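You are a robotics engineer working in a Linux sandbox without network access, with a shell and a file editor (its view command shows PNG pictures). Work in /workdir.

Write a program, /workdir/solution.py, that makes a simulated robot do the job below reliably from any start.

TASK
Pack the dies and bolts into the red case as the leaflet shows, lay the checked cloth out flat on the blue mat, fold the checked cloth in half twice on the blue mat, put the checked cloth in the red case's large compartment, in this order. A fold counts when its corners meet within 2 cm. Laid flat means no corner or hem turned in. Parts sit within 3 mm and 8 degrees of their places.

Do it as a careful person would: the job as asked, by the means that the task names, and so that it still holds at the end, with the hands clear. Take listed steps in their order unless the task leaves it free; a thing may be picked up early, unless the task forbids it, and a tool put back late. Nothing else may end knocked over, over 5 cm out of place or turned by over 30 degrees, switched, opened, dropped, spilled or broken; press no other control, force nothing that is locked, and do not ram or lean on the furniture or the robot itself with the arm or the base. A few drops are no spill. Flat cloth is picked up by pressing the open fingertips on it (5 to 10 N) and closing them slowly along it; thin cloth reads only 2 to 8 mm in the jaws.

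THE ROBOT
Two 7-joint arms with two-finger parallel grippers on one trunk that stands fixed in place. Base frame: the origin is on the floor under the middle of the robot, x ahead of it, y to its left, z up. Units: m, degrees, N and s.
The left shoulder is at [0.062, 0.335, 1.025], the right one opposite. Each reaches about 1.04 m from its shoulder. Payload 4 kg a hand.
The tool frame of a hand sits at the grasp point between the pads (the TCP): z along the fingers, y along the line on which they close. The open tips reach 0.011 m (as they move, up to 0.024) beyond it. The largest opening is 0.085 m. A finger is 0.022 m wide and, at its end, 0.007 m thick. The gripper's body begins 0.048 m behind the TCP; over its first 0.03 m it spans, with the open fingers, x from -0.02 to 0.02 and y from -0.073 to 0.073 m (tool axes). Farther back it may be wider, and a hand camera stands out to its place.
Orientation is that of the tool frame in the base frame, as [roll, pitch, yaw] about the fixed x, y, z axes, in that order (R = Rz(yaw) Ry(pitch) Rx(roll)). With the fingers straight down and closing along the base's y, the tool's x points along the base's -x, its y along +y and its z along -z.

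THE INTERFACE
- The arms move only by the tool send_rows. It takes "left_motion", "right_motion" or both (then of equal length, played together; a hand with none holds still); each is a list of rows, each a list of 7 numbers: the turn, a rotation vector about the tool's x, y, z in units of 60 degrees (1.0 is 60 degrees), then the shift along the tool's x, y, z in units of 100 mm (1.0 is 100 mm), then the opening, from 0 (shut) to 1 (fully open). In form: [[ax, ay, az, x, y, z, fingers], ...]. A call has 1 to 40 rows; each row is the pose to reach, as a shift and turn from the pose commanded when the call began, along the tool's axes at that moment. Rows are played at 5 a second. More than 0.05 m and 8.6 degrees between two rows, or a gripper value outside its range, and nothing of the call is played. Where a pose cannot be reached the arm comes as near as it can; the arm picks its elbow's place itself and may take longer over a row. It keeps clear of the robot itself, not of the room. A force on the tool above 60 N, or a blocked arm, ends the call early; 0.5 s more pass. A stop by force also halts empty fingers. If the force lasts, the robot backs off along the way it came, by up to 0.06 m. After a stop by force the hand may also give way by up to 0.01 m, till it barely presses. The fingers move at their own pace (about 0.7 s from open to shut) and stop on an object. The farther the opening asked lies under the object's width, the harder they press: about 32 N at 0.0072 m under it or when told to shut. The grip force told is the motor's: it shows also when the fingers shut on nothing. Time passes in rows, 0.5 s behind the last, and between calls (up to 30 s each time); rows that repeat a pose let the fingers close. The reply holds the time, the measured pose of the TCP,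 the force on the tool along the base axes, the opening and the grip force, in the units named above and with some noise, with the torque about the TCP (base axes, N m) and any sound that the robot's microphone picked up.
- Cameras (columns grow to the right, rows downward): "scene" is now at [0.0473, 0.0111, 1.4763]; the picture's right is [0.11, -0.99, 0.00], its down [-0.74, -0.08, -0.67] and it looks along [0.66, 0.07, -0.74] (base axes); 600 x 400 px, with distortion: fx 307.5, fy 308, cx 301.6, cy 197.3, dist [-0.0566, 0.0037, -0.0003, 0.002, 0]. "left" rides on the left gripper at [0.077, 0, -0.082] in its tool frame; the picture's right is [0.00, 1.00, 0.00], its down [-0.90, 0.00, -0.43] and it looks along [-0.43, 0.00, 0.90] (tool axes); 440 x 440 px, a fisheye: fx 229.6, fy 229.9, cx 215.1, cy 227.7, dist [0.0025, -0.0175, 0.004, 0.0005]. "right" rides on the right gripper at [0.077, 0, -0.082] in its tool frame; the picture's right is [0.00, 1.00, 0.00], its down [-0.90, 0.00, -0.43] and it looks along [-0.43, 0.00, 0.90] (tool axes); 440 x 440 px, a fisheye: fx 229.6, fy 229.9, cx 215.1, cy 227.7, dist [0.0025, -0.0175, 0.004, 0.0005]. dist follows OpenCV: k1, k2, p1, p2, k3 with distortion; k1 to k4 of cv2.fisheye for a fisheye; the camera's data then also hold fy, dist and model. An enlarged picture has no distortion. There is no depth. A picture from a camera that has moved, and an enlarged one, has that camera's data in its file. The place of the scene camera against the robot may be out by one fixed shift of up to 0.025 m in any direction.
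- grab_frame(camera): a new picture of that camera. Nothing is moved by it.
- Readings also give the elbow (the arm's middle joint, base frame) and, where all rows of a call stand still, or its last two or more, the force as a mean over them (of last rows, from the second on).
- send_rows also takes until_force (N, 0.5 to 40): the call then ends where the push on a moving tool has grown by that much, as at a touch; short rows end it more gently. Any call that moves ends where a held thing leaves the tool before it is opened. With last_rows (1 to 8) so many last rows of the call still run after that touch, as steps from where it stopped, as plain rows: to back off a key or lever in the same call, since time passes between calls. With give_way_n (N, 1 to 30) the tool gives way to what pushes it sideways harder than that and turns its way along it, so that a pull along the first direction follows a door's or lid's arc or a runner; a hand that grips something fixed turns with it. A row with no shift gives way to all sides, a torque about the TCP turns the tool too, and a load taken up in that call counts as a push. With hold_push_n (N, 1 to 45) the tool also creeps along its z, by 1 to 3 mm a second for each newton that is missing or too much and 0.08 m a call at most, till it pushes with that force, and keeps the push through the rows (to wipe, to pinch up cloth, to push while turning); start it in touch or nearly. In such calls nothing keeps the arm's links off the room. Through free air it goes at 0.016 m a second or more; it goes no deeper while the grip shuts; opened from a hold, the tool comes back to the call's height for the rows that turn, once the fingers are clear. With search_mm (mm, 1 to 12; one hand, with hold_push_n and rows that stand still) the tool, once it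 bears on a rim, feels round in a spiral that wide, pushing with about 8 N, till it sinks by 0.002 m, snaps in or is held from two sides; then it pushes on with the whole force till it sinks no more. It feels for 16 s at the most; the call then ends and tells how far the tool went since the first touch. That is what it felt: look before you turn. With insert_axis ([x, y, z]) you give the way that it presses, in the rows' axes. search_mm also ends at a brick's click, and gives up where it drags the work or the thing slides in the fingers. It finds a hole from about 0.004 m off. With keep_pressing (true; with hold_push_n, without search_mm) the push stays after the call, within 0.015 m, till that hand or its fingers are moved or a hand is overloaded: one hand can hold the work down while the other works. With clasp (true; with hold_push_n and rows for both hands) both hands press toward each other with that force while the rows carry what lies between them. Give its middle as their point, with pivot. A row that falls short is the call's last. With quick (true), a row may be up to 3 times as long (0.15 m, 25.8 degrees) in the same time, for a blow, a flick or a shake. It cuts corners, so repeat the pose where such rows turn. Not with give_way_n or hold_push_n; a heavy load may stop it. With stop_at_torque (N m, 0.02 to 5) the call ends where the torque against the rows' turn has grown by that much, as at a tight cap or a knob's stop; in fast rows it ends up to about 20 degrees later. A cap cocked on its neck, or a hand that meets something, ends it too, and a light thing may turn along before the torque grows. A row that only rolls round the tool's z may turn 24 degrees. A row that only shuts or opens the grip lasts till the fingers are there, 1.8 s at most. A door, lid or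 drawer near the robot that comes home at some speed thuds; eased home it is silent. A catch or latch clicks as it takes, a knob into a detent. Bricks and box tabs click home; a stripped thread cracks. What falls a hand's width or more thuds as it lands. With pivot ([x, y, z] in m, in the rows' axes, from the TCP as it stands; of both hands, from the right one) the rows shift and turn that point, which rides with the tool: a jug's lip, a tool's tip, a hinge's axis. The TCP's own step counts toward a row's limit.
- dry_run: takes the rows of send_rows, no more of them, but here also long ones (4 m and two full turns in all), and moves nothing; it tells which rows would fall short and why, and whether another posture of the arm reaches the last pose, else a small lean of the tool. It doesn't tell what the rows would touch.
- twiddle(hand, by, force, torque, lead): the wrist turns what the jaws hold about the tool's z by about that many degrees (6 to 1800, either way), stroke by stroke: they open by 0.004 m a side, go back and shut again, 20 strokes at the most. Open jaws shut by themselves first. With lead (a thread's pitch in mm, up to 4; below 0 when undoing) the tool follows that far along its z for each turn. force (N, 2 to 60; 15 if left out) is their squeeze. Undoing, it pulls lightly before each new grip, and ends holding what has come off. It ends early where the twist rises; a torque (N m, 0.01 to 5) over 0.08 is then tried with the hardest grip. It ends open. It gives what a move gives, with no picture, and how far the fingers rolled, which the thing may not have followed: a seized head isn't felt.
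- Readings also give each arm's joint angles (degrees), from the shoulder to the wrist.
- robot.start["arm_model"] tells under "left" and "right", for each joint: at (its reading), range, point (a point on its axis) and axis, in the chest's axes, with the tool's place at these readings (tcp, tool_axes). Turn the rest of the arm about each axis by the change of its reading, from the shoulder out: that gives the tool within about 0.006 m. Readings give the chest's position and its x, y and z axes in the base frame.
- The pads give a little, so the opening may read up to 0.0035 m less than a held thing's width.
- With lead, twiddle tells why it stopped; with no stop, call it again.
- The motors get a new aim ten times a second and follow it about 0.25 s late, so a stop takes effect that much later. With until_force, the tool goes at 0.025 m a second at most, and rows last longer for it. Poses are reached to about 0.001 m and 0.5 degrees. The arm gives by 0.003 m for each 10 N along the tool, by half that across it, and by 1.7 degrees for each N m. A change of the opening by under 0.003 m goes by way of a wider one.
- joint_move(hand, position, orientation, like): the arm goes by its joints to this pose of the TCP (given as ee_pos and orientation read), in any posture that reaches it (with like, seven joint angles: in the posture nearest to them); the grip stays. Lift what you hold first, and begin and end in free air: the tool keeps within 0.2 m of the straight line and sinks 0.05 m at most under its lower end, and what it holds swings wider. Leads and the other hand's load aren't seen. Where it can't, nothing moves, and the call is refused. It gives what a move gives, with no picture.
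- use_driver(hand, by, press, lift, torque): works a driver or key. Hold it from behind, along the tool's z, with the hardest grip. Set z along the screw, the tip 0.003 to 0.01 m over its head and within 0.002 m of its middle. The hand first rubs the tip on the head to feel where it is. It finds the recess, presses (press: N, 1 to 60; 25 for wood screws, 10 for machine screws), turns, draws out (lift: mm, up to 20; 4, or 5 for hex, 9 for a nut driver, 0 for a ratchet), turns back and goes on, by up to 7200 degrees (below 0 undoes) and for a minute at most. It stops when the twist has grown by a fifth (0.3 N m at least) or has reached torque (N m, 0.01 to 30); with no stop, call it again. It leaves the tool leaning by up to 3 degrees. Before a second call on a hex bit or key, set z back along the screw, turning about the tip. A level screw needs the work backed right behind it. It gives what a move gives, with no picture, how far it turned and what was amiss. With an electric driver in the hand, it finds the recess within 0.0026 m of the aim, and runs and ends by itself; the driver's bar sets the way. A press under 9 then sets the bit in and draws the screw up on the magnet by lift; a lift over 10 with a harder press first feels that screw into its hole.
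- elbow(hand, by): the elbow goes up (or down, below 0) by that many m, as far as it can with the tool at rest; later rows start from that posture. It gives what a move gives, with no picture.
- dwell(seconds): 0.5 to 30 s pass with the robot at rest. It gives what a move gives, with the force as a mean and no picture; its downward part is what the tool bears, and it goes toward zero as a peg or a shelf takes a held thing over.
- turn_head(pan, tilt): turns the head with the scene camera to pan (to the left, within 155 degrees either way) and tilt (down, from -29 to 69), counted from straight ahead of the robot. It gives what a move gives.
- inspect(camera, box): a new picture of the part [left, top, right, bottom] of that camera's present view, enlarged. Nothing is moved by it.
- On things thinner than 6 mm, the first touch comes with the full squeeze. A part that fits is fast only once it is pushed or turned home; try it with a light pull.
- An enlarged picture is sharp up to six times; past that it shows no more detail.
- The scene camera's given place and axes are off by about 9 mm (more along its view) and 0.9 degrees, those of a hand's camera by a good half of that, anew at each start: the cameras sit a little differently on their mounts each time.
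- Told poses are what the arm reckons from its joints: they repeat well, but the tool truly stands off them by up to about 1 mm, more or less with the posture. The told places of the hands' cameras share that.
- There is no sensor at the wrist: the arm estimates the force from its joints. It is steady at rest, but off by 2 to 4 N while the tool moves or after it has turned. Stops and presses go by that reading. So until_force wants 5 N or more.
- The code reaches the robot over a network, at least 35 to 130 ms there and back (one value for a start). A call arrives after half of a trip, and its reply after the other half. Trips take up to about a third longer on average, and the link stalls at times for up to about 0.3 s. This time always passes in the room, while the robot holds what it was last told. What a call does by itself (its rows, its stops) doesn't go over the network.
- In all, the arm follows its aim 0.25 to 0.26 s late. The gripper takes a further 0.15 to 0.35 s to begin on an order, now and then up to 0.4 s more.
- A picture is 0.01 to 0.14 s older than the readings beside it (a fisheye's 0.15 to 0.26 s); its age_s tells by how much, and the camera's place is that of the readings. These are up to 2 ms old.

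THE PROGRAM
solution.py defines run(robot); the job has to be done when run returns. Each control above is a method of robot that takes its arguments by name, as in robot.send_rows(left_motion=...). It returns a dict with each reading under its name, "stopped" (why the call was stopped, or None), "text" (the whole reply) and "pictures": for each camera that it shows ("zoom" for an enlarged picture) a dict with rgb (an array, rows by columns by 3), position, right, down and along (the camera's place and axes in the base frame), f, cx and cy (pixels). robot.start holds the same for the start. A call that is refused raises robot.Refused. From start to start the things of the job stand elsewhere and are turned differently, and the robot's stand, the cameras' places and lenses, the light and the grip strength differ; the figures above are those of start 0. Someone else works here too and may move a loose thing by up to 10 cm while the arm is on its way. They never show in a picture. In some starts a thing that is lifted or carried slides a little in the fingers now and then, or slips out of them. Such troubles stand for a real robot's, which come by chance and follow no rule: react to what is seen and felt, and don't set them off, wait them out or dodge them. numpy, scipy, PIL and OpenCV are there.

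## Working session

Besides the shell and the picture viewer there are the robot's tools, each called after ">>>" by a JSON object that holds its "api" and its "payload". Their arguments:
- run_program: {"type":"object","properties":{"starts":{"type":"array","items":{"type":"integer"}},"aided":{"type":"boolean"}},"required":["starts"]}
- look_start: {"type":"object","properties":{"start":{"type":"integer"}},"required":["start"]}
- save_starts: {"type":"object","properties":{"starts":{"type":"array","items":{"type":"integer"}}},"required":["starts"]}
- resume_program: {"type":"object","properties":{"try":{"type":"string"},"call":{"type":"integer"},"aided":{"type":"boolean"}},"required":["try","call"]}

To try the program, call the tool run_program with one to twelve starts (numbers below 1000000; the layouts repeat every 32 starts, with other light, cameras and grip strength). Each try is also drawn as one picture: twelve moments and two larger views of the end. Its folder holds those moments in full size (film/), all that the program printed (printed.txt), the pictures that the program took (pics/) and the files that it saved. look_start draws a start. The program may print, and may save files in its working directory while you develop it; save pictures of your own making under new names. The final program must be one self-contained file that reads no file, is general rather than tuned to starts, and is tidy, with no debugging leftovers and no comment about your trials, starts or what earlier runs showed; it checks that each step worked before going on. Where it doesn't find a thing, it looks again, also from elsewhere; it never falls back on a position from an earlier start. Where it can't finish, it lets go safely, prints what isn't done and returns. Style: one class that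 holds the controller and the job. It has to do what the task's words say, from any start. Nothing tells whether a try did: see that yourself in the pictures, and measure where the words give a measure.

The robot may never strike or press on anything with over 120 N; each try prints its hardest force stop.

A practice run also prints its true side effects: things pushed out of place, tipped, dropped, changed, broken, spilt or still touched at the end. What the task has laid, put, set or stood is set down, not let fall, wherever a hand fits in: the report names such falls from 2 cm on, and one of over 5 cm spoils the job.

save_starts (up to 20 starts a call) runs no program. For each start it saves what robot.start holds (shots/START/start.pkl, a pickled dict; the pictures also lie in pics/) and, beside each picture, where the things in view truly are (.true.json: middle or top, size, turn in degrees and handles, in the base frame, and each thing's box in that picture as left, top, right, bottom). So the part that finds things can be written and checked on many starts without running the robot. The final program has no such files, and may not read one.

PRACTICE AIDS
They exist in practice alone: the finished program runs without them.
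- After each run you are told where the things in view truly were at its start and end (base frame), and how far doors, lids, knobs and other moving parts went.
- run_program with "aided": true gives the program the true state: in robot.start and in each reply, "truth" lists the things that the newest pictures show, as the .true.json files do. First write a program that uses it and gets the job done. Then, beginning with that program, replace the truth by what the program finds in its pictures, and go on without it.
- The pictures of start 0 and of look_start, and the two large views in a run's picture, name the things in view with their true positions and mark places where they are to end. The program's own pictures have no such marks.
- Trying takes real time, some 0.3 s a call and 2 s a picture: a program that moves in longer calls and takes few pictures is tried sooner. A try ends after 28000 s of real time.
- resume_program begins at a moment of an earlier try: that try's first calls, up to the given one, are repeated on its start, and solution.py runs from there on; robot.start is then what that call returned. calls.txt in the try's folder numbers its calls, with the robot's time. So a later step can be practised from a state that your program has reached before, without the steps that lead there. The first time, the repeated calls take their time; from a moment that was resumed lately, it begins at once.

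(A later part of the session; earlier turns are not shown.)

```bash
cd /workdir && cat exp/y.py && cat exp/g4.py && cat exp/dev.py && cat exp/w1.py
```

```text
FROM=('067_start277',15)
B=[(-.16,.16,0),(-.16,-.41,0),(.02,.16,.1),(.02,-.41,.1)]
def st(s,cloth,gap=.044,tilt=3.6,push=14,asides=(0.192, 0.112, 0.017, -0.026, -0.041),heights=(0.025, 0.05, 0.05, 0.035, 0.012),cuts=(),rel=(.016,.018),leans=0):
    global SCOOP_TILT; SCOOP_TILT=tilt
    points = s.in_case(COMPARTMENT + np.outer(asides, (0, 1)), heights)
    hems, crease = s.middle_lines(cloth)[0]
    hand, way = s.plan_scoop(crease, bearing(hems - crease), gap, points, np.ones(len(points))*leans)
    box=lambda:fingertips(s.pose(hand))*(1,1,.5)+combinations((-.08,.08),(-.04,.13),(-.02,.04))
    s.pinch({hand: way[0]}, hems, push); s.mark('lift',box())
    way[:, HEADING] += wrap(s.case[3] - way[0, HEADING], 90)
    for w in np.split(way[1:],cuts): s.go({hand: w}, step=0.025); s.mark('go',box())
    s.let_go([hand], rel[0], rel[1] * direction(s.case[3] - 90)); s.mark('let',box())
def go(s,k):
    cloth=s.last(); o=s.own()*1000; s.order=list(np.argsort(o[:,2])); s.o0=o[s.order[0]]*(1,1,0); s.mark('start',0); s.packer='right'
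    st(s,cloth,**V[k])
V=[dict(cuts=(2,3)),dict(asides=(.35,.37,.38,.2,.06,.055,.02,-.033),heights=(.06,.1,.14,.15,.15,.105,.06,.012),cuts=(3,5))]
class G(Dev):
    REAL=9999; CAP=9999
    def last(self):
        import glob
        d=pickle.load(open([f for f in sorted(glob.glob(f'/workdir/runs/{FROM[0]}/p*.pkl')) if int(f[-7:-4])<=FROM[1]][-1],'rb'))
        return self.cloth_in(self.prepare(d['pic'],d['pic']['camera']))
    def mark(self,tag,pic=True):
        if pic: self.peek([(-.16,.16,0),(-.16,-.16,0),(.02,.16,.08),(.02,-.16,.08)] if pic is True else pic)
        o=self.own()*1000
        if not hasattr(self,'order'):
            i=np.argsort(-o[:,1]); a=sorted(i[:2],key=lambda k:o[k,2]); b=[k for k in i[2:] if abs(k-a[1])%2][0]
            self.order=[*a,b,6-sum(a)-b]; self.o0=o[a[0]]*(1,1,0)
        self.note('X',tag,*[','.join('%d'%v for v in (o[k]-self.o0).round()) for k in self.order],[round(self.width(h)*1000,1) for h in HANDS if self.gap[h]<.03])
def run(robot):
    s=G.resume(robot,*FROM)
    k=int(open('/workdir/K').read()); open('/workdir/K','w').write(str(k+1))
    try: go(s,k)
    except Exception: s.note(traceback.format_exc()); print('EXC',traceback.format_exc()[-300:])
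    for l in open('log.txt'):
        if '] X' in l: print(l.strip().replace(', ',','))
def scoop(s,hand,pose,ahead,lag,extra,push,rows=5):
    pose=s.hover_over({hand:pose})[hand]; n=np.arange(1,rows+6)
    gaps=np.interp(n,(4,4+rows),(pose[GAP],0)); sh=np.interp(n,(4+lag,4+rows+lag),(0,pose[GAP]/2+extra))
    s.move({hand:[changed(pose,at_height(ahead*a,0),gap=g) for a,g in zip(sh,gaps)]},hold_push_n=push)
    s.move({hand: [changed(s.pose(hand), UP * 0.012)] * 2})
def f2(s,cloth,gap=.052,lag=-1,extra=0,push=14,tilt=2.5,lean=.4,share=.58,rows=5,hem=None,iron=True,sweep=.03,og=.014):
    global SCOOP_GAP; SCOOP_GAP=gap; hem=hem or gap-.01
    s.note('X',gap,lag,extra,push,tilt,lean,share,rows,hem)
    corners = s.four_corners(cloth)
    goal, edge = (1-share) * corners[[0, 3]] + share * corners[[1, 2]]
    ahead = unit(goal - edge)
    shares, heights, leans = np.transpose([(0.22, 0.055, 0), (0.5, 0.08, -12), (0.8, 0.055, -30), (1, 0.012, -36), (1.17, 0.03, -36)])
    points = edge + hem * ahead + np.outer(shares, goal - edge - 2 * hem * ahead)
    hand, way = s.plan_scoop(edge, bearing(ahead), tilt, at_height(points, heights), leans*lean)
    scoop(s,hand,way[0],ahead,lag,extra,push,rows); s.mark('lift')
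    s.go({hand: way[1:-1]}, step=0.025); s.mark('over')
    s.let_go([hand], og, ahead*sweep); s.mark('let')
    if iron: s.iron(corners[1], bearing(ahead) + 35, 4); s.mark('iron')
def dab(s,spot,heading,push,rows,gap=.006):
    poses=s.handiest({h:s.touch_choices(h,spot,(heading,heading+180),0,gap,(0,6,12)) for h in HANDS})
    h,=poses; p=changed(poses[h],UP*.011)
    s.travel({**s.rest,h:p},.05); s.move({h:[p]*rows},hold_push_n=push); s.move({h:[changed(s.pose(h),UP*.05)]})
def stow(s,cloth,gap=.052,lag=-1,extra=0,push=14,tilt=2.5,lean=0,rows=5):
    global SCOOP_GAP; SCOOP_GAP=gap
    asides, heights = np.array((0.2, 0.12, 0.025, -0.02, -0.036))+gap-.052, (0.025, 0.05, 0.05, 0.035, 0.012)
    points = s.in_case(COMPARTMENT + np.outer(asides, (0, 1)), heights)
    hems, crease = s.middle_lines(cloth)[0]
    hand, way = s.plan_scoop(crease, bearing(hems - crease), tilt, points, np.ones(5)*lean)
    scoop(s,hand,way[0],unit(hems-crease),lag,extra,push,rows); s.mark('slift')
    way[:, HEADING] += wrap(s.case[3] - way[0, HEADING], 90); B=[(-.16,-.2,0),(-.16,-.41,0),(.02,-.2,.06),(.02,-.41,.06)]
    s.go({hand: way[1:]}, step=0.025); s.mark('in',B)
    s.let_go([hand], 0.016, 0.018 * direction(s.case[3] - 90)); s.mark('slet',B)
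import os, time, json, pickle, traceback
np.set_printoptions(precision=4, suppress=True, linewidth=200)
class Dev(DieSetJob):
    CAP=1000; REAL=3000
    def __init__(self, robot):
        self.n=0; self.t0=time.time(); self.log=open('log.txt','w'); self.pics=0
        super().__init__(robot); pickle.dump(dict(robot.start),open('start.pkl','wb'))
    def note(self,*a):
        print(f"[{self.n} {self.readings['clock']:.0f}s {time.time()-self.t0:.0f}r]",*a,file=self.log,flush=True)
    def state(self):
        return {k:v for k,v in self.__dict__.items() if k not in('robot','log','readings','first_pictures','t0','pics','loose','packed')}|dict(mirages=[],loose_=[(x.shape.name,*x[1:]) for x in self.loose],packed_=[SEATS.index(x) for x in self.packed])
    def call(self,control,**kw):
        self.n+=1
        if self.readings['clock']>self.CAP or time.time()-self.t0>self.REAL or os.path.exists('/workdir/STOP'): raise TimeoutError('cap')
        r=super().call(control,**kw)
        if control in('grab_frame','inspect'):
            p=dict(next(iter(r['pictures'].values())),camera=kw['camera'])
            pickle.dump(dict(pic=p,state=self.state(),readings={k:v for k,v in self.readings.items() if k!='pictures'}),open(f'p{self.n:03d}.pkl','wb'))
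            self.note(' ',control,kw)
        else:
            hs=[h for h in HANDS if h+'_motion' in kw or kw.get('hand')==h]
            self.note(' ',control,{k:(len(v) if 'motion' in k else v) for k,v in kw.items() if k not in('position','orientation','like','hand')},*[f"{h[0]}{self.pose(h).round(4)} F{r[h+'_ft_force']} w{r[h+'_gripper_width']} g{r[h+'_grasp_force']} e{self.to_table(h,r[h+'_elbow'],np.eye(3))[0].round(2)} j{self.joints(h).round().astype(int).tolist()}" for h in hs],(r['stopped'] or '')[:150],{k:v for k,v in r.items() if not k.startswith(('left_','right_','chest','head')) and 'joints allow' not in k and k not in('stopped','text','clock','truth','pictures')} or '')
        return r
    def true(self,name):
        return [t for t in self.readings.get('truth',[]) if name in t['name']]
    def tt(self,p): return self.to_table(self.near_hand,p,np.eye(3))[0]
    def own(self):
        c=self.true('checked cloth')
        return np.array([self.tt(p) for p in c[0]['own_corners']]) if c else np.full((4,3),9.)
    def peek(self,box=None):
        p=self.first_pictures['scene']
        px=self.project(p,np.array([[-.2,.25,0],[-.2,-.25,0],[.2,.25,.36],[.2,-.25,.36]]) if box is None else np.array(box))
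        self.call('inspect',camera='scene',box=[int(v) for v in (*np.maximum(px.min(0),0),*np.minimum(px.max(0),(600,400)))])
    def look_at_cloth(self,*a,**k):
        c=super().look_at_cloth(*a,**k); t=self.true('checked cloth')
        self.note('CLOTH',c and round(c.area,4),self.own().round(3).tolist(),t and (t[0]['lies_open'],t[0]['top_z']))
        return c
    @classmethod
    def resume(cls,robot,run,upto=9999):
        import glob,re
        if '_' not in run:
            key=lambda d:abs(np.array(pickle.load(open(sorted(glob.glob(d+'/p*.pkl'))[-1],'rb'))['readings']['head pan, tilt'])-robot.start['head pan, tilt']).sum()
            run=min(glob.glob(f'/workdir/runs/{run}_*'),key=key).split('/')[-1]; print(run)
        s=cls.__new__(cls); d=pickle.load(open([f for f in sorted(glob.glob(f'/workdir/runs/{run}/p*.pkl')) if int(f[-7:-4])<=upto][-1],'rb'))
        s.__dict__.update(d['state']); s.loose=[Sighting({q.shape.name:q.shape for q in SEATS}[x[0]],*x[1:]) for x in d['state'].get('loose_',[])]; s.packed=[SEATS[i] for i in d['state'].get('packed_',[])]; s.robot=robot; s.n=0; s.t0=time.time(); s.log=open('log.txt','w')
        s.readings={**d['readings'],**robot.start}
        st=pickle.load(open(glob.glob(f"/workdir/runs/*_start{run.split('start')[1]}/start.pkl")[0],'rb'))
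        now=s.readings; s.readings=st; s.first_pictures={n:s.prepare(st['pictures'][n],n) for n in s.frame}; s.readings=now
        s.gap={h:(s.width(h) if s.readings[h+'_grasp_force']<3 else 0) for h in HANDS}
        return s
class E(Dev):
    REAL=3900; CAP=2500
    def move_on(self,seen,seat):
        super().move_on(seen,seat)
        self.note('TRUE',[(self.tt(t['centre']).round(3).tolist(),t['tilt']) for t in self.true(seat.shape.name) if 'centre' in t])
    def has_shape(self,c,size,limit):
        if c is not None: self.note('SHAPE',size,round(1000*length(self.flaws(c,size)).max(),1),round(1000*limit,1))
        return super().has_shape(c,size,limit)
    def iron(self,*a): self.note('IRON',a[2]); return super().iron(*a)
    def trail_out(self,*a): self.note('TRAIL',*a); return super().trail_out(*a)
    def turn_over(self,*a): self.note('TURN'); return super().turn_over(*a)
    def stow_cloth(self,*a): self.note('STOW'); return super().stow_cloth(*a)
    def pinch(self,*a):
        r=super().pinch(*a); self.note('PINCH',r,[self.width(h) for h in a[0]]); return r
    def look_into_compartment(self):
        r=super().look_into_compartment(); self.note('CLOTH',0,self.own().round(3).tolist(),(0,)); return r
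    def tidy_in_case(self,*a):
        r=super().tidy_in_case(*a); self.note('RESULT',r); return r
def run(robot):
    s=E(robot)
    try: s.work()
    except Exception: s.note(traceback.format_exc()); print('EXC')
```

```bash
cd /workdir && cat src/40_cloth.py src/90_run.py
```

```text
    # ------------------------------------------------------------------ seeing the cloth

    def look_at_cloth(self, layers=1, slant=0):
        """Looks down on the mat and makes out the cloth on it; None if it is not there."""
        hand, other, middle = self.near_hand, self.far_hand, np.zeros(2)
        square_on = -self.outward(hand, middle)
        self.travel({hand: self.viewpoint(hand, middle, 0.17, 0.36, square_on, slant),
                     other: self.rest[other]})
        picture = self.enlarge(hand, at_height(level_grid(middle, MAT_HALF, 0.01), 0))
        return self.cloth_in(picture, layers)

    def red_lines(self, rgb):
        """How much thin red lines stand out from the pale parts of a map's colours."""
        red = np.nan_to_num(redness(rgb))
        pale = np.median(np.append(red[blueness(rgb) < -0.035], 0))
        red = np.maximum(cv2.GaussianBlur(np.maximum(red, pale - 0.015), (0, 0), 1.0), pale)
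        return cv2.morphologyEx(red.astype(np.float32), cv2.MORPH_TOPHAT, disc(6))

    def heap_in(self, picture):
        """Level points, 1 cm apart, that the cloth covers in a picture.  Only its red lines tell it
        from the table."""
        ground = level_grid((0.02, 0), (MAT_HALF[0] + 0.05, 0.55), MAP_STEP)
        rgb = self.colours(picture, at_height(ground, 0.01))
        other_red = ndimage.maximum_filter(ndimage.minimum_filter(redness(rgb) > 0.15, 6), 40)
        threads = (self.red_lines(rgb) > 0.01) & (rgb.max(-1) > 60) & ~other_red
        labels = ndimage.label(threads)[0]
        threads &= (np.bincount(labels.ravel()) > 80)[labels]
        patch = largest_patch(cv2.morphologyEx(threads.astype(np.uint8), cv2.MORPH_CLOSE, disc(24)))
        return ground[::10, ::10][patch[::10, ::10]]

    def find_heap(self):
        """A spot near the middle of the cloth with room for a pinch, wherever on the table it lies."""
        known, self.heap = self.heap, self.heap[:0]
        for spot in (known.mean(0) if len(known) else self.lost_at, *SEARCH_SPOTS, self.in_case(COMPARTMENT)[:2]):
            hand = self.nearest_hand(spot)
            self.take_turn(hand, self.viewpoint(hand, spot, 0.17, 0.32, 0, 10))
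            heap = self.heap_in(self.enlarge(hand, at_height(level_grid(spot, 0.17, 0.01), 0.01)))
            if len(heap) > 30:
                room = self.clearance(at_height(heap, 0)[:, None], [0])
                return heap[np.argmin(length(heap - heap.mean(0)) + 0.7 * heap[:, X].clip(0.13) - 5 * room)]
        raise RuntimeError("the cloth is not to be found")

    def cloth_in(self, picture, layers=1):
        ground = level_grid((0, 0), MAP_HALF, MAP_STEP)
        rgb = self.colours(picture, at_height(ground, MAT_TOP + layers * LAYER))
        blue = cv2.GaussianBlur(blueness(rgb), (0, 0), 0.8)
        if (blue <= 0.1).sum() < 2000:
            return None
        level = 0.35 * np.median(blue[blue > 0.15]) + 0.65 * np.median(blue[blue <= 0.1])
        mask = cv2.morphologyEx((blue < level).astype(np.uint8), cv2.MORPH_OPEN, disc(1))
        mask = ndimage.binary_fill_holes(largest_patch(mask))
        depth = ndimage.distance_transform_edt(np.pad(mask, 1), MAP_STEP)[1:-1, 1:-1]
        outline = outline_of(mask)
        cloth = Cloth(depth.astype(np.float32), self.red_lines(rgb), outline, area_of(outline), [],
                      self.camera_pose(picture)[0])
        return cloth._replace(tips=self.tips_of(cloth))

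    def tips_of(self, cloth):
        """The places where the outline turns sharply."""
        outline = cloth.outline
        ahead = bearing(np.roll(outline, -14, axis=0) - outline)
        turn = wrap(ahead - bearing(outline - np.roll(outline, 14, axis=0)))
        tips = []
        peaks = (turn > 30) & (turn >= ndimage.maximum_filter1d(turn, 29, mode="wrap"))
        for index in np.flatnonzero(peaks):
            near = np.roll(outline, -index, axis=0)
            if any(length(tip.point - near[0]) < 0.01 for tip in tips):
                continue
            first, last = bearing(near[22] - near[4]), bearing(near[-22] - near[-4])
            angle = (last - first) % 360
            tip = Tip(near[0], first + angle / 2, angle, False)
            tips.append(tip._replace(corner=self.is_corner(cloth, tip)))
        return tips

    def is_corner(self, cloth, tip):
        """Tells the cloth's own corners from the ends of folds: no red line runs close by them."""
        strong = np.percentile(cloth.lines[cloth.depth > 0], 92)
        lines = level_grid((0, 0), MAP_HALF, MAP_STEP)[(cloth.lines > 0.55 * strong) & (cloth.depth > 0.0015)]
        return bool(tip.angle < 125 and (length(lines - tip.point) < 0.0155).sum() < 6)

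    def four_corners(self, cloth):
        """The points of the outline that reach farthest into its bounding rectangle's corners."""
        angle = cv2.minAreaRect(cloth.outline.astype(np.float32))[2]
        return cloth.outline[np.argmax(turned(CORNERS, wrap(angle, 90)) @ cloth.outline.T, axis=1)]

    def flaws(self, cloth, size):
        """The steps from the rim of the best fitting rectangle, of a given size, to the outline."""
        half = np.multiply(size, CLOTH_SIDE / 2)
        start = [*cloth.outline.mean(0), wrap(cv2.minAreaRect(cloth.outline.astype(np.float32))[2], 90)]
        place = least_squares(lambda at: (np.abs(turned(cloth.outline - at[:2], -at[2])) - half).max(1),
                              start, x_scale=(1, 1, 400)).x
        corners = turned(half * CORNERS, place[2]) + place[:2]
        rim = np.linspace(corners, np.roll(corners, 1, axis=0), 100).reshape(-1, 2)
        steps = cloth.outline - rim[:, None]
        return np.vstack([steps[np.arange(len(rim)), length(steps).argmin(1)],
                          steps[length(steps).argmin(0), np.arange(len(cloth.outline))]])

    def has_shape(self, cloth, size, limit):
        return cloth is not None and length(self.flaws(cloth, size)).max() < limit

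    def curls(self, cloth):
        """How far the flat cloth's corners stand up, going by their shifts in a slanting view."""
        views = cloth, self.look_at_cloth(slant=40) or cloth
        corners = [self.four_corners(view) for view in views]
        slopes = np.subtract(*((points - view.seen_from[:2]) / view.seen_from[Z]
                               for points, view in zip(corners, views)))
        return (np.subtract(*corners) * slopes).sum(1) / np.maximum(length(slopes), 0.2) ** 2

    def middle_lines(self, cloth):
        """The two lines that halve the cloth: from its left to its right edge, and near to far."""
        corners = self.four_corners(cloth)
        middles = (corners + np.roll(corners, -1, axis=0)) / 2
        lines = [first + np.linspace(-0.2, 1.2, 500)[:, None] * (last - first)
                 for first, last in (middles[::2], middles[1::2])]
        return [line[on_map(cloth.depth, line) > 0.0005][[0, -1]] for line in lines]

    def on_red_line(self, cloth, ends):
        """The ends of a line across the cloth, each moved sideways onto the nearest red line."""
        inward = unit(ends[::-1] - ends)
        shifts = np.outer(np.arange(-0.014, 0.014, 0.0005), turned(inward[0], 90))
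        stretches = ends + np.arange(0.006, 0.028, 0.001)[:, None, None] * inward
        return ends + shifts[on_map(cloth.lines, stretches + shifts[:, None, None]).mean(1).argmax(0)]

    # ------------------------------------------------------------------ holding the cloth

    def cheapest(self, hand, poses, costs, count=40):
        """The cheapest usable ones of rows of poses, with their costs.  A stretched arm costs extra."""
        costs = costs + 1000 * np.maximum(length(self.wrists(hand, poses)) - EASY_REACH, 0)
        found = []
        for batch in np.array_split(np.argsort(costs), len(costs) // 150 + 1):
            found.extend(batch[self.usable(hand, poses[batch])])
            if len(found) >= count:
                break
        found = np.array(found[:3 * count], int)
        return poses[found], costs[found]

    def touch_choices(self, hand, spots, headings, costs, gap, pitches=LEANS, turn=0.0):
        """Poses with the fingertips on the mat, given a spot and a cost for each of some headings.

        Those are dear in which the wrist could not make a turn that is to follow."""
        index, pitches = combinations(range(len(headings)), pitches).astype(int).T
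        spots = np.broadcast_to(spots, (len(headings), 2))[index]
        headings, costs = np.array(headings)[index], np.broadcast_to(costs, len(headings))[index]
        poses = touching(at_height(spots, MAT_TOP), headings, pitches, 0, gap)
        wound = wrap(headings - self.outward(hand, spots))
        costs = costs + 0.1 * np.abs(wound) + 2 * np.maximum(np.abs(wound + turn) - 135, 0)
        return self.cheapest(hand, poses, costs + 0.8 * np.abs(pitches))

    def spot_choices(self, hand, spot, gap, pitches=LEANS):
        """Poses with the fingertips on one spot of the mat, turned any way."""
        headings = self.outward(hand, spot) + np.arange(-90, 91, 15.0)
        return self.touch_choices(hand, spot, headings, 0, gap, pitches)

    def tip_choices(self, hand, cloth, point, heading, gap, turn):
        """Poses for a pinch as near to a point as leaves both fingertips well on the cloth."""
        headings = heading + np.arange(-180, 180, 15.0)
        near = level_grid(point, 0.06, 0.002).reshape(-1, 2)
        ahead, aside = direction(headings)[:, None], direction(headings + 90)[:, None]
        depth = np.min([on_map(cloth.depth, near + side * offset) for side in (1, -1)
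                        for offset in (aside * (gap / 2 + 0.004), ahead * 0.015)], axis=0)
        off = length(near - point) + 10 * np.maximum(gap / 4 - depth, 0)
        costs = 0.8 * np.abs(wrap(headings - heading, 180)) + 1000 * off.min(1)
        return self.touch_choices(hand, near[off.argmin(1)], headings, costs, gap, turn=turn)

    def hold_choices(self, hand, point, heading, pitch):
        """Poses that hold the cloth at a point, the less turned from the given angles the better."""
        turns, pitches, rolls = combinations(np.arange(-120, 121, 15), np.arange(-24, 66, 12),
                                             np.arange(-48, 49, 12)).T
        poses = touching(point, heading + turns, pitches, rolls, 0)
        poses[:, Z] += 0.008 * np.abs(np.sin(np.radians(rolls)))
        costs = (np.where(np.abs(turns) > 60, 60, 2) * turns ** 2 + (pitches - pitch) ** 2
                 + (1.2 if point[Z] > 0.005 else 100) * rolls ** 2) / 50
        unwound = np.abs(poses[:, HEADING] - self.outward(hand, point)) < 150
        return self.cheapest(hand, poses[unwound], costs[unwound])

    def pair_up(self, choices, margin=0.016):
        """The cheapest poses, one from each hand's choices, that keep the arms apart."""
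        if not all(len(poses) for poses, _ in choices.values()):
            return None, np.inf
        if len(choices) == 1:
            (hand, (poses, costs)), = choices.items()
            return {hand: poses[0]}, costs[0]
        balls = {hand: self.arm_balls(hand, self.postures(hand, poses)[0], poses)
                 for hand, (poses, _) in choices.items()}
        cost = choices["left"][1][:, None] + choices["right"][1]
        for batch in np.array_split(np.argsort(cost, axis=None), cost.size // 300 + 1):
            left, right = np.unravel_index(batch, cost.shape)
            apart = self.arms_clearance(balls["left"][left], balls["right"][right]) > margin
            if apart.any():
                left, right = left[apart][0], right[apart][0]
                poses = choices["left"][0][left], choices["right"][0][right]
                return dict(zip(HANDS, poses)), cost[left, right]
        return None, np.inf

    def handiest(self, choices):
        """Of both hands' choices the cheapest pose, by its hand."""
        hands = [hand for hand in HANDS if len(choices[hand][0])]
        if not hands:
            raise RuntimeError("the cloth is out of reach")
        hand = min(hands, key=lambda hand: choices[hand][1][0])
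        return {hand: choices[hand][0][0]}

    def has_hold(self, hand):
        return self.gap[hand] == 0 and self.width(hand) > 0.0009

    def hover_over(self, poses):
        """Takes hands to just above the poses, an idle hand out of the way; returns where they are."""
        hover = {hand: changed(pose, -tool_axes(pose)[:, 2] * 0.005) for hand, pose in poses.items()}
        self.travel({**self.rest, **hover}, 0.09)
        return hover

    def pinch(self, poses, toward=None, push=8):
        """Presses open fingertips on the cloth and shuts them slowly; True if all have cloth.

        A fingertip on the side of the given point stays where it is, so as not to pull there;
        for that the hand, being slower than the fingers, runs one row ahead of them."""
        hover = self.hover_over(poses)
        ways = {}
        for hand, pose in hover.items():
            closing = direction(pose[HEADING] + 90)
            share = 0 if toward is None else closing @ unit(toward - fingertips(pose)[:2])
            gaps = np.interp(range(11), (3, 8), (pose[GAP], 0))
            ways[hand] = [changed(pose, at_height(closing * share * (pose[GAP] - coming) / 2, 0), gap=gap)
                          for gap, coming in itertools.pairwise(gaps)]
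        self.move(ways, hold_push_n=push)
        self.move({hand: [changed(self.pose(hand), UP * 0.012)] * 2 for hand in poses})
        return all(self.has_hold(hand) for hand in poses)

    def stroke(self, poses, shifts, run_ins=((0, 0),)):
        """Glides fingertips low over the cloth by their run-ins, presses, and slides them by their shifts."""
        hover = self.hover_over({hand: changed(pose, -at_height(run_in, 0))
                                 for (hand, pose), run_in in zip(poses.items(), run_ins)})
        hover = {hand: changed(pose, at_height(run_in, 0)) for (hand, pose), run_in in zip(hover.items(), run_ins)}
        if np.any(run_ins):
            self.move({hand: [pose] for hand, pose in hover.items()}, 0.01)
        self.move({hand: [pose] * 4 + [changed(pose, at_height(shift, 0))]
                   for (hand, pose), shift in zip(hover.items(), shifts)}, 0.007, hold_push_n=6)
        self.move({hand: [changed(self.pose(hand), UP * 0.04)] for hand in poses})

    def let_go(self, hands, gap=PINCH_GAP, sweep=(0, 0)):
        """Opens the hands by a gap and lifts them; a sweep on the way lays the pinched ridge over."""
        sweep = at_height(sweep, 0)
        poses = {hand: changed(self.pose(hand), 0.4 * gap * unit(sweep), gap=min(self.width(hand) + gap, OPEN))
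                 for hand in hands}
        self.move({hand: [pose] * 3 + [changed(pose, sweep + UP * z) for z in (gap / 7, 0.04)]
                   for hand, pose in poses.items()}, 0.013)

    def undo_pinches(self, shifts, gap):
        """Lets go by pressing on the mat, opening and sliding away, which draws the ridges flat;
        False where the arms have no room for that."""
< truncated lines 251-515 >
...cloth()
            if cloth is None or cloth.area < 0.014:
                self.trail_out(self.find_heap())
                continue
            areas.append(cloth.area / CLOTH_SIDE ** 2)
            nearly += areas[-1] > 0.93
            sharp = self.sharp_corners(cloth).all()
            if (areas[-1] > 0.94 and (sharp or nearly > 6)
                    and self.has_shape(cloth, (1, 1), min(0.0115 + 0.0004 * nearly, 0.02))):
                return cloth
            gaining = len(areas) < 3 or len(areas) < 5 and (sharp or areas[-1] > areas[-2] + 0.02)
            mendable = areas[-1] > 0.8 and (sharp or self.has_shape(cloth, (1, 1), 0.042))
            if gaining and mendable and any(self.smooth(cloth, *how) for how in self.smoothings(cloth)):
                continue
            if mendable and not sharp and nearly > 3 and wipes < 2 and self.wipe_out(cloth):
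                wipes += 1
                continue
            gap = PINCH_GAP if self.spread_once(cloth, gap) else min(gap + 0.005, 0.045)
            areas, wipes = [], 0
        raise RuntimeError("the cloth does not come to lie flat")

    # ------------------------------------------------------------------ folding and stowing

    def plan_fold(self, ends):
        """How the left and the right hand take the ends of a crease and lay it down."""
        chord = bearing(ends[0] - ends[1])
        turn = wrap(90 - chord)
        middles = self.over_edge(at_height(CREASE_PLACE, 0.007), CLOTH_SIDE / 2 - 0.013)
        stations = self.abreast(middles, 90, length(ends[0] - ends[1]) - 0.03)
        if abs(turn) > 120 or np.isinf(self.strain([at_height(ends, 0), *stations])):
            return np.inf, None, stations, turn
        poses, cost = self.pair_up({
            hand: self.touch_choices(hand, end + 0.014 * direction(inward), (inward, inward + 180),
                                     (0, 10), PINCH_GAP, turn=turn)
            for hand, end, inward in zip(HANDS, ends, (chord + 180, chord))})
        if poses:
            cost += 0.3 * abs(turn) + self.plan_carry(poses, stations, turn)[1]
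        return cost, poses, stations, turn

    def fold_by_crease(self, cloth):
        """Lifts the cloth at both ends of a middle line, so that its halves hang side by side,
        and lays it down with that crease on the far side.

        The corner beyond the right hand will end uppermost, so it had better not be curled."""
        lines = [self.on_red_line(cloth, ends) for ends in self.middle_lines(cloth)]
        creases = [ends for line in lines for ends in (line, line[::-1])]
        uppermost = [np.argmax(self.four_corners(cloth) @ turned(right - left, 45)) for left, right in creases]
        forfeits = 20000 * np.maximum(self.curls(cloth)[uppermost] - 0.007, 0)
        plans = [self.plan_fold(ends) for ends in creases]
        cost, poses, stations, turn = plans[np.argmin(forfeits + [plan[0] for plan in plans])]
        if np.isinf(cost):
            raise RuntimeError("the arms cannot reach the crease")
        self.note("FOLD", cost, turn, [fingertips(p)[:2] for p in poses.values()], [p[3:5] for p in poses.values()])
        if caught := self.pinch(poses):
            left, right = (fingertips(pose) for pose in poses.values())
            self.hoist(poses, (left + right) / 2, stations[0].mean(0), turn, length(left - right) - 0.002)
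            self.carry(poses, stations, turn, step=0.025)
        self.let_go(HANDS, 0.013, (0.022 * caught, 0))

    def plan_scoop(self, edge, inward, gap, points, leans):
        """A hand and its poses to scoop up all layers at an edge and take them through points.

        One fingertip stands flat on the cloth, the other on the mat beside it.  The leans tilt
        the hand about the edge, its wrist toward the cloth's side."""
        spot = at_height(edge + (gap / 2 - 0.004) * direction(inward), MAT_TOP)
        options = itertools.product((0, -6, 6, 12), range(-18, 37, 6), (1, 0.7, 0.4), (1, -1), HANDS)
        for first, last, ease, side, hand in sorted(options, key=lambda o: 6 * abs(o[0]) + abs(o[1]) - 40 * o[2]):
            heading = [inward - 90 * side]
            way = np.vstack([touching(spot, heading, first, SCOOP_TILT * side, gap),
                             touching(points, heading, np.linspace(first, last, len(points)), side * ease * leans, 0)])
            if self.usable(hand, way).all():
                self.note("SCOOP", hand, first, last, ease, side)
                return hand, way
        raise RuntimeError("the cloth's edge is out of reach")

    def turn_over(self, cloth):
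        """Lays the right end of the once folded cloth on its left end."""
        corners = self.four_corners(cloth)
        goal, edge = 0.48 * corners[[0, 3]] + 0.52 * corners[[1, 2]]
        ahead = unit(goal - edge)
        shares, heights, leans = np.transpose([(0.22, 0.055, 0), (0.5, 0.075, -5), (0.8, 0.052, -12),
                                               (1, 0.012, -14), (1.33, 0.04, -14)])
        points = edge + HEM * ahead + np.outer(shares, goal + (0.005, -0.002) - edge - 2 * HEM * ahead)
        hand, way = self.plan_scoop(edge, bearing(ahead), HEM, at_height(points, heights), leans)
        if caught := self.pinch({hand: way[0]}, goal, SCOOP_PUSH):
            self.go({hand: way[1:-1]}, step=0.025)
        self.let_go([hand], HEM + 0.006, 0.028 * ahead * caught)
        if caught:
            self.iron(corners[1], bearing(ahead) + 35, 4)

    def top_corner(self, lines, near):
        """Where a map of the red lines puts the folded cloth's uppermost corner, near left;
        None if their pattern is broken."""
        lines = np.minimum(lines, np.percentile(lines[lines >= 0.3 * lines.max()], 30))
        lines = cv2.GaussianBlur(lines, (0, 0), 1.5)
        model = combinations(LINES, np.linspace(0.014, 0.104, 30))
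        model = np.vstack([model, model[:, ::-1]]) * (1, -1)
        places = level_grid(near, 0.022, 0.001).reshape(-1, 1, 2)
        models = np.array([turned(model, angle) for angle in range(-16, 17, 2)])[:, None] + places
        scores = on_map(lines, models).mean(-1)
        best = np.unravel_index(np.argmax(scores), scores.shape)
        shown = on_map(lines, models[best] + level_grid((0, 0), 0.003, 0.0015).reshape(-1, 1, 2)).max(0)
        stretches = shown.reshape(-1, 10).mean(1) / max(np.median(shown), 1e-6)
        self.note("TOP", ((places[best[1], 0] - near) * 1000).round(), np.sort(stretches)[:4].round(2))
        return places[best[1], 0] if (stretches < 0.5).sum() < 2 else None

    def slide_top(self, top, shift):
        """Slides the upper half of the folded cloth, given its corner.  Away from the robot it is
        drawn by its crease, or its top layer alone would give way."""
        spot = top + (0.117 if shift[X] > 0.003 else 0.055, -0.05)
        poses = self.handiest({hand: self.spot_choices(hand, spot, 0.002) for hand in HANDS})
        self.stroke({hand: changed(pose, UP * 3 * LAYER) for hand, pose in poses.items()}, [shift])

    def square_up(self, cloth, once_folded, slack):
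        """Slides the upper half until its corners lie on the lower half's; returns the cloth as
        seen, or None where they do not come to meet.

        The pattern repeats, so the crease's place has to tell roughly where the upper half ends."""
        corner, middle = self.four_corners(once_folded)[1], self.middle_lines(once_folded)[0].mean(0)
        for tries_left in (3, 2, 1, 0):
            if not self.has_shape(cloth, (0.5, 0.5), 0.03):
                break
            overshoot = 2 * (self.middle_lines(cloth)[0][1] - middle)[Y] - 0.005
            top = self.top_corner(cloth.lines, corner + (0, overshoot))
            if top is None:
                break
            off = corner - (0.004, -0.001) - top
            self.note("OFF", ((top - corner) * 1000).round(), ((self.four_corners(cloth)[1] - corner) * 1000).round(), [round(1e4 * dent_in(cloth.outline))])
            if length(off * (0.7, 1)) < 0.0055 or not tries_left:
                apart = max(length(top - corner), length(self.four_corners(cloth)[1] - corner),
                            2 * dent_in(cloth.outline))
                return cloth if apart < 0.012 + slack and self.has_shape(cloth, (0.5, 0.5), 0.016) else None
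            self.slide_top(top, off * (0.8, 1))
            cloth = self.look_at_cloth(4)
        return None

    def fold_once(self, cloth, fold, layers):
        """Makes a fold, again while the fingers miss the cloth, and returns the cloth as seen."""
        for _ in range(3):
            fold(cloth)
            before, cloth = cloth, self.look_at_cloth(layers)
            if cloth is None or cloth.area < 0.94 * before.area:
                break
        return cloth

    def fold_twice(self, cloth, slack):
        """Folds the flat cloth in half twice; returns it as seen, or None where a fold went wrong."""
        cloth = self.fold_once(cloth, self.fold_by_crease, 2)
        if not self.has_shape(cloth, (0.5, 1), 0.016):
            return None
        return self.square_up(self.fold_once(cloth, self.turn_over, 4), cloth, slack)

    def look_into_compartment(self):
        """The outline of the cloth in the compartment and a map of its red lines, both from the
        compartment's middle, and the length of the walls that it hides."""
        middle, hand = self.in_case(COMPARTMENT)[:2], self.packer
        self.take_turn(hand, self.viewpoint(hand, middle, 0.13, 0.3, -self.outward(hand, middle)))
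        picture = self.enlarge(hand, at_height(level_grid(middle, 0.13, 0.01), 0.01))
        ground = level_grid((0, 0), MAP_HALF, MAP_STEP)
        rgb = self.colours(picture, self.in_case(COMPARTMENT + ground, CASE_FLOOR + 3 * LAYER))
        pale = (redness(rgb) < 0.15) & (np.abs(ground) < 0.087).all(-1)
        covered = ndimage.binary_fill_holes(largest_patch(ndimage.binary_opening(pale, disc(2))))
        walls = self.case_walls()[0][:, None] + at_height(level_grid((0, 0), 0.005, 0.001).reshape(-1, 2), 0)
        hidden = (redness(self.colours(picture, walls)) < 0.15).all(1).sum() * 0.002
        outline = outline_of(covered) if covered.any() else np.zeros((1, 2))
        return outline, self.red_lines(rgb) * ndimage.binary_erosion(covered, disc(3)), hidden

    def tidy_in_case(self, slack):
        """Slides back the upper half, which creeps as the cloth is drawn over the wall; True if
        the cloth then lies folded in the compartment, with the walls bare all round."""
        for tries_left in (3, 2, 1, 0):
            outline, lines, hidden = self.look_into_compartment()
            self.note("STOWED", area_of(outline) / CLOTH_SIDE ** 2, hidden)
            if hidden > 0.01 or not 0.2 < area_of(outline) / CLOTH_SIDE ** 2 < 0.3:
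                break
            corner = outline[np.argmax(outline @ CORNERS[1])]
            top = self.top_corner(lines, corner - (0, 0.017))
            if top is None:
                break
            off = np.minimum(corner - 0.003 - top, (0, 1))
            self.note("OFF", ((top - corner) * 1000).round(), [round(1e4 * dent_in(outline))])
            if length(off * (0.7, 1)) < 0.0065 or not tries_left:
                return max(length(top - corner), 1.4 * dent_in(outline)) < 0.013 + slack
            self.slide_top(self.in_case(COMPARTMENT + top)[:2], turned(off, self.case[3]))
        return False

    def stow_cloth(self, cloth, slack):
        """Takes the folded cloth by its last crease and draws it over the case's wall into the
        compartment; True if it then lies there as it should."""
        asides, heights = (0.192, 0.112, 0.017, -0.026, -0.041), (0.025, 0.05, 0.05, 0.035, 0.012)
        points = self.in_case(COMPARTMENT + np.outer(asides, (0, 1)), heights)
        for _ in range(4):
            hems, crease = self.middle_lines(cloth)[0]
            hand, way = self.plan_scoop(crease, bearing(hems - crease), STOW_GAP, points, np.zeros(5))
            if self.pinch({hand: way[0]}, hems, SCOOP_PUSH):
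                way[:, HEADING] += wrap(self.case[3] - way[0, HEADING], 90)
                self.lost_at = points[2, :2]
                self.go({hand: way[1:]}, step=0.025)
                self.let_go([hand], 0.016, 0.018 * direction(self.case[3] - 90))
                return self.tidy_in_case(slack)
            self.let_go([hand])
            cloth = self.look_at_cloth(4)
            if not self.has_shape(cloth, (0.5, 0.5), 0.018):
                break
        return False

    def put_cloth_away(self):
        """Spreads, folds and stows the cloth; where a step goes wrong, it is spread out again.

        At first the corners must meet with a wide reserve, which is given up round by round."""
        for slack in np.linspace(0, 0.007, 10):
            cloth = self.fold_twice(self.spread_cloth(), slack)
            if cloth:
                self.check_case()
                if self.stow_cloth(cloth, slack):
                    return
        raise RuntimeError("the cloth does not stay folded")

    # ------------------------------------------------------------------ the job

    def retreat(self):
        """Sets down whatever the hands hold, well inside the table's edge, and takes them out of the way."""
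        holding = {hand: self.pose(hand) for hand in HANDS if self.has_hold(hand)}
        if holding:
            nearest = min(pose[X] for pose in holding.values())
            inward = (0.02 - nearest if nearest < self.front_edge + 0.08 else 0, 0, 0)
            if any(inward):
                self.move({hand: [changed(pose, inward, z=max(pose[Z], 0.12))] for hand, pose in holding.items()}, 0.025)
            self.move({hand: [changed(self.pose(hand), UP * (0.008 - fingertips(self.pose(hand))[Z]))]
                       for hand in holding}, until_force=8)
            self.let_go(holding, 0.012)
        for hand in [*self.rest] * 2:
            with contextlib.suppress(RuntimeError, self.robot.Refused):
                self.travel({hand: self.rest[hand]})

    def attempt(self, step):
        """Does a step, starting over after troubles; returns the last one if it never gets through."""
        for _ in range(7):
            try:
                return step()
            except (RuntimeError, self.robot.Refused) as error:
                trouble = error
                self.note("TROUBLE", error)
            self.retreat()
        return trouble

    def work(self):
        steps = {"finding the mat": self.find_workplace,
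                 "packing the dies and bolts": self.pack_parts,
                 "spreading, folding and stowing the cloth": self.put_cloth_away}
        for index, step in enumerate(steps.values()):
            if trouble := self.attempt(step):
                print(f"Stopped because {trouble}.  Not done: {'; '.join(list(steps)[index:])}.")
                return
        self.retreat()
        print("The parts are packed, and the cloth lies folded in the case.")


def run(robot):
    DieSetJob(robot).work()
```

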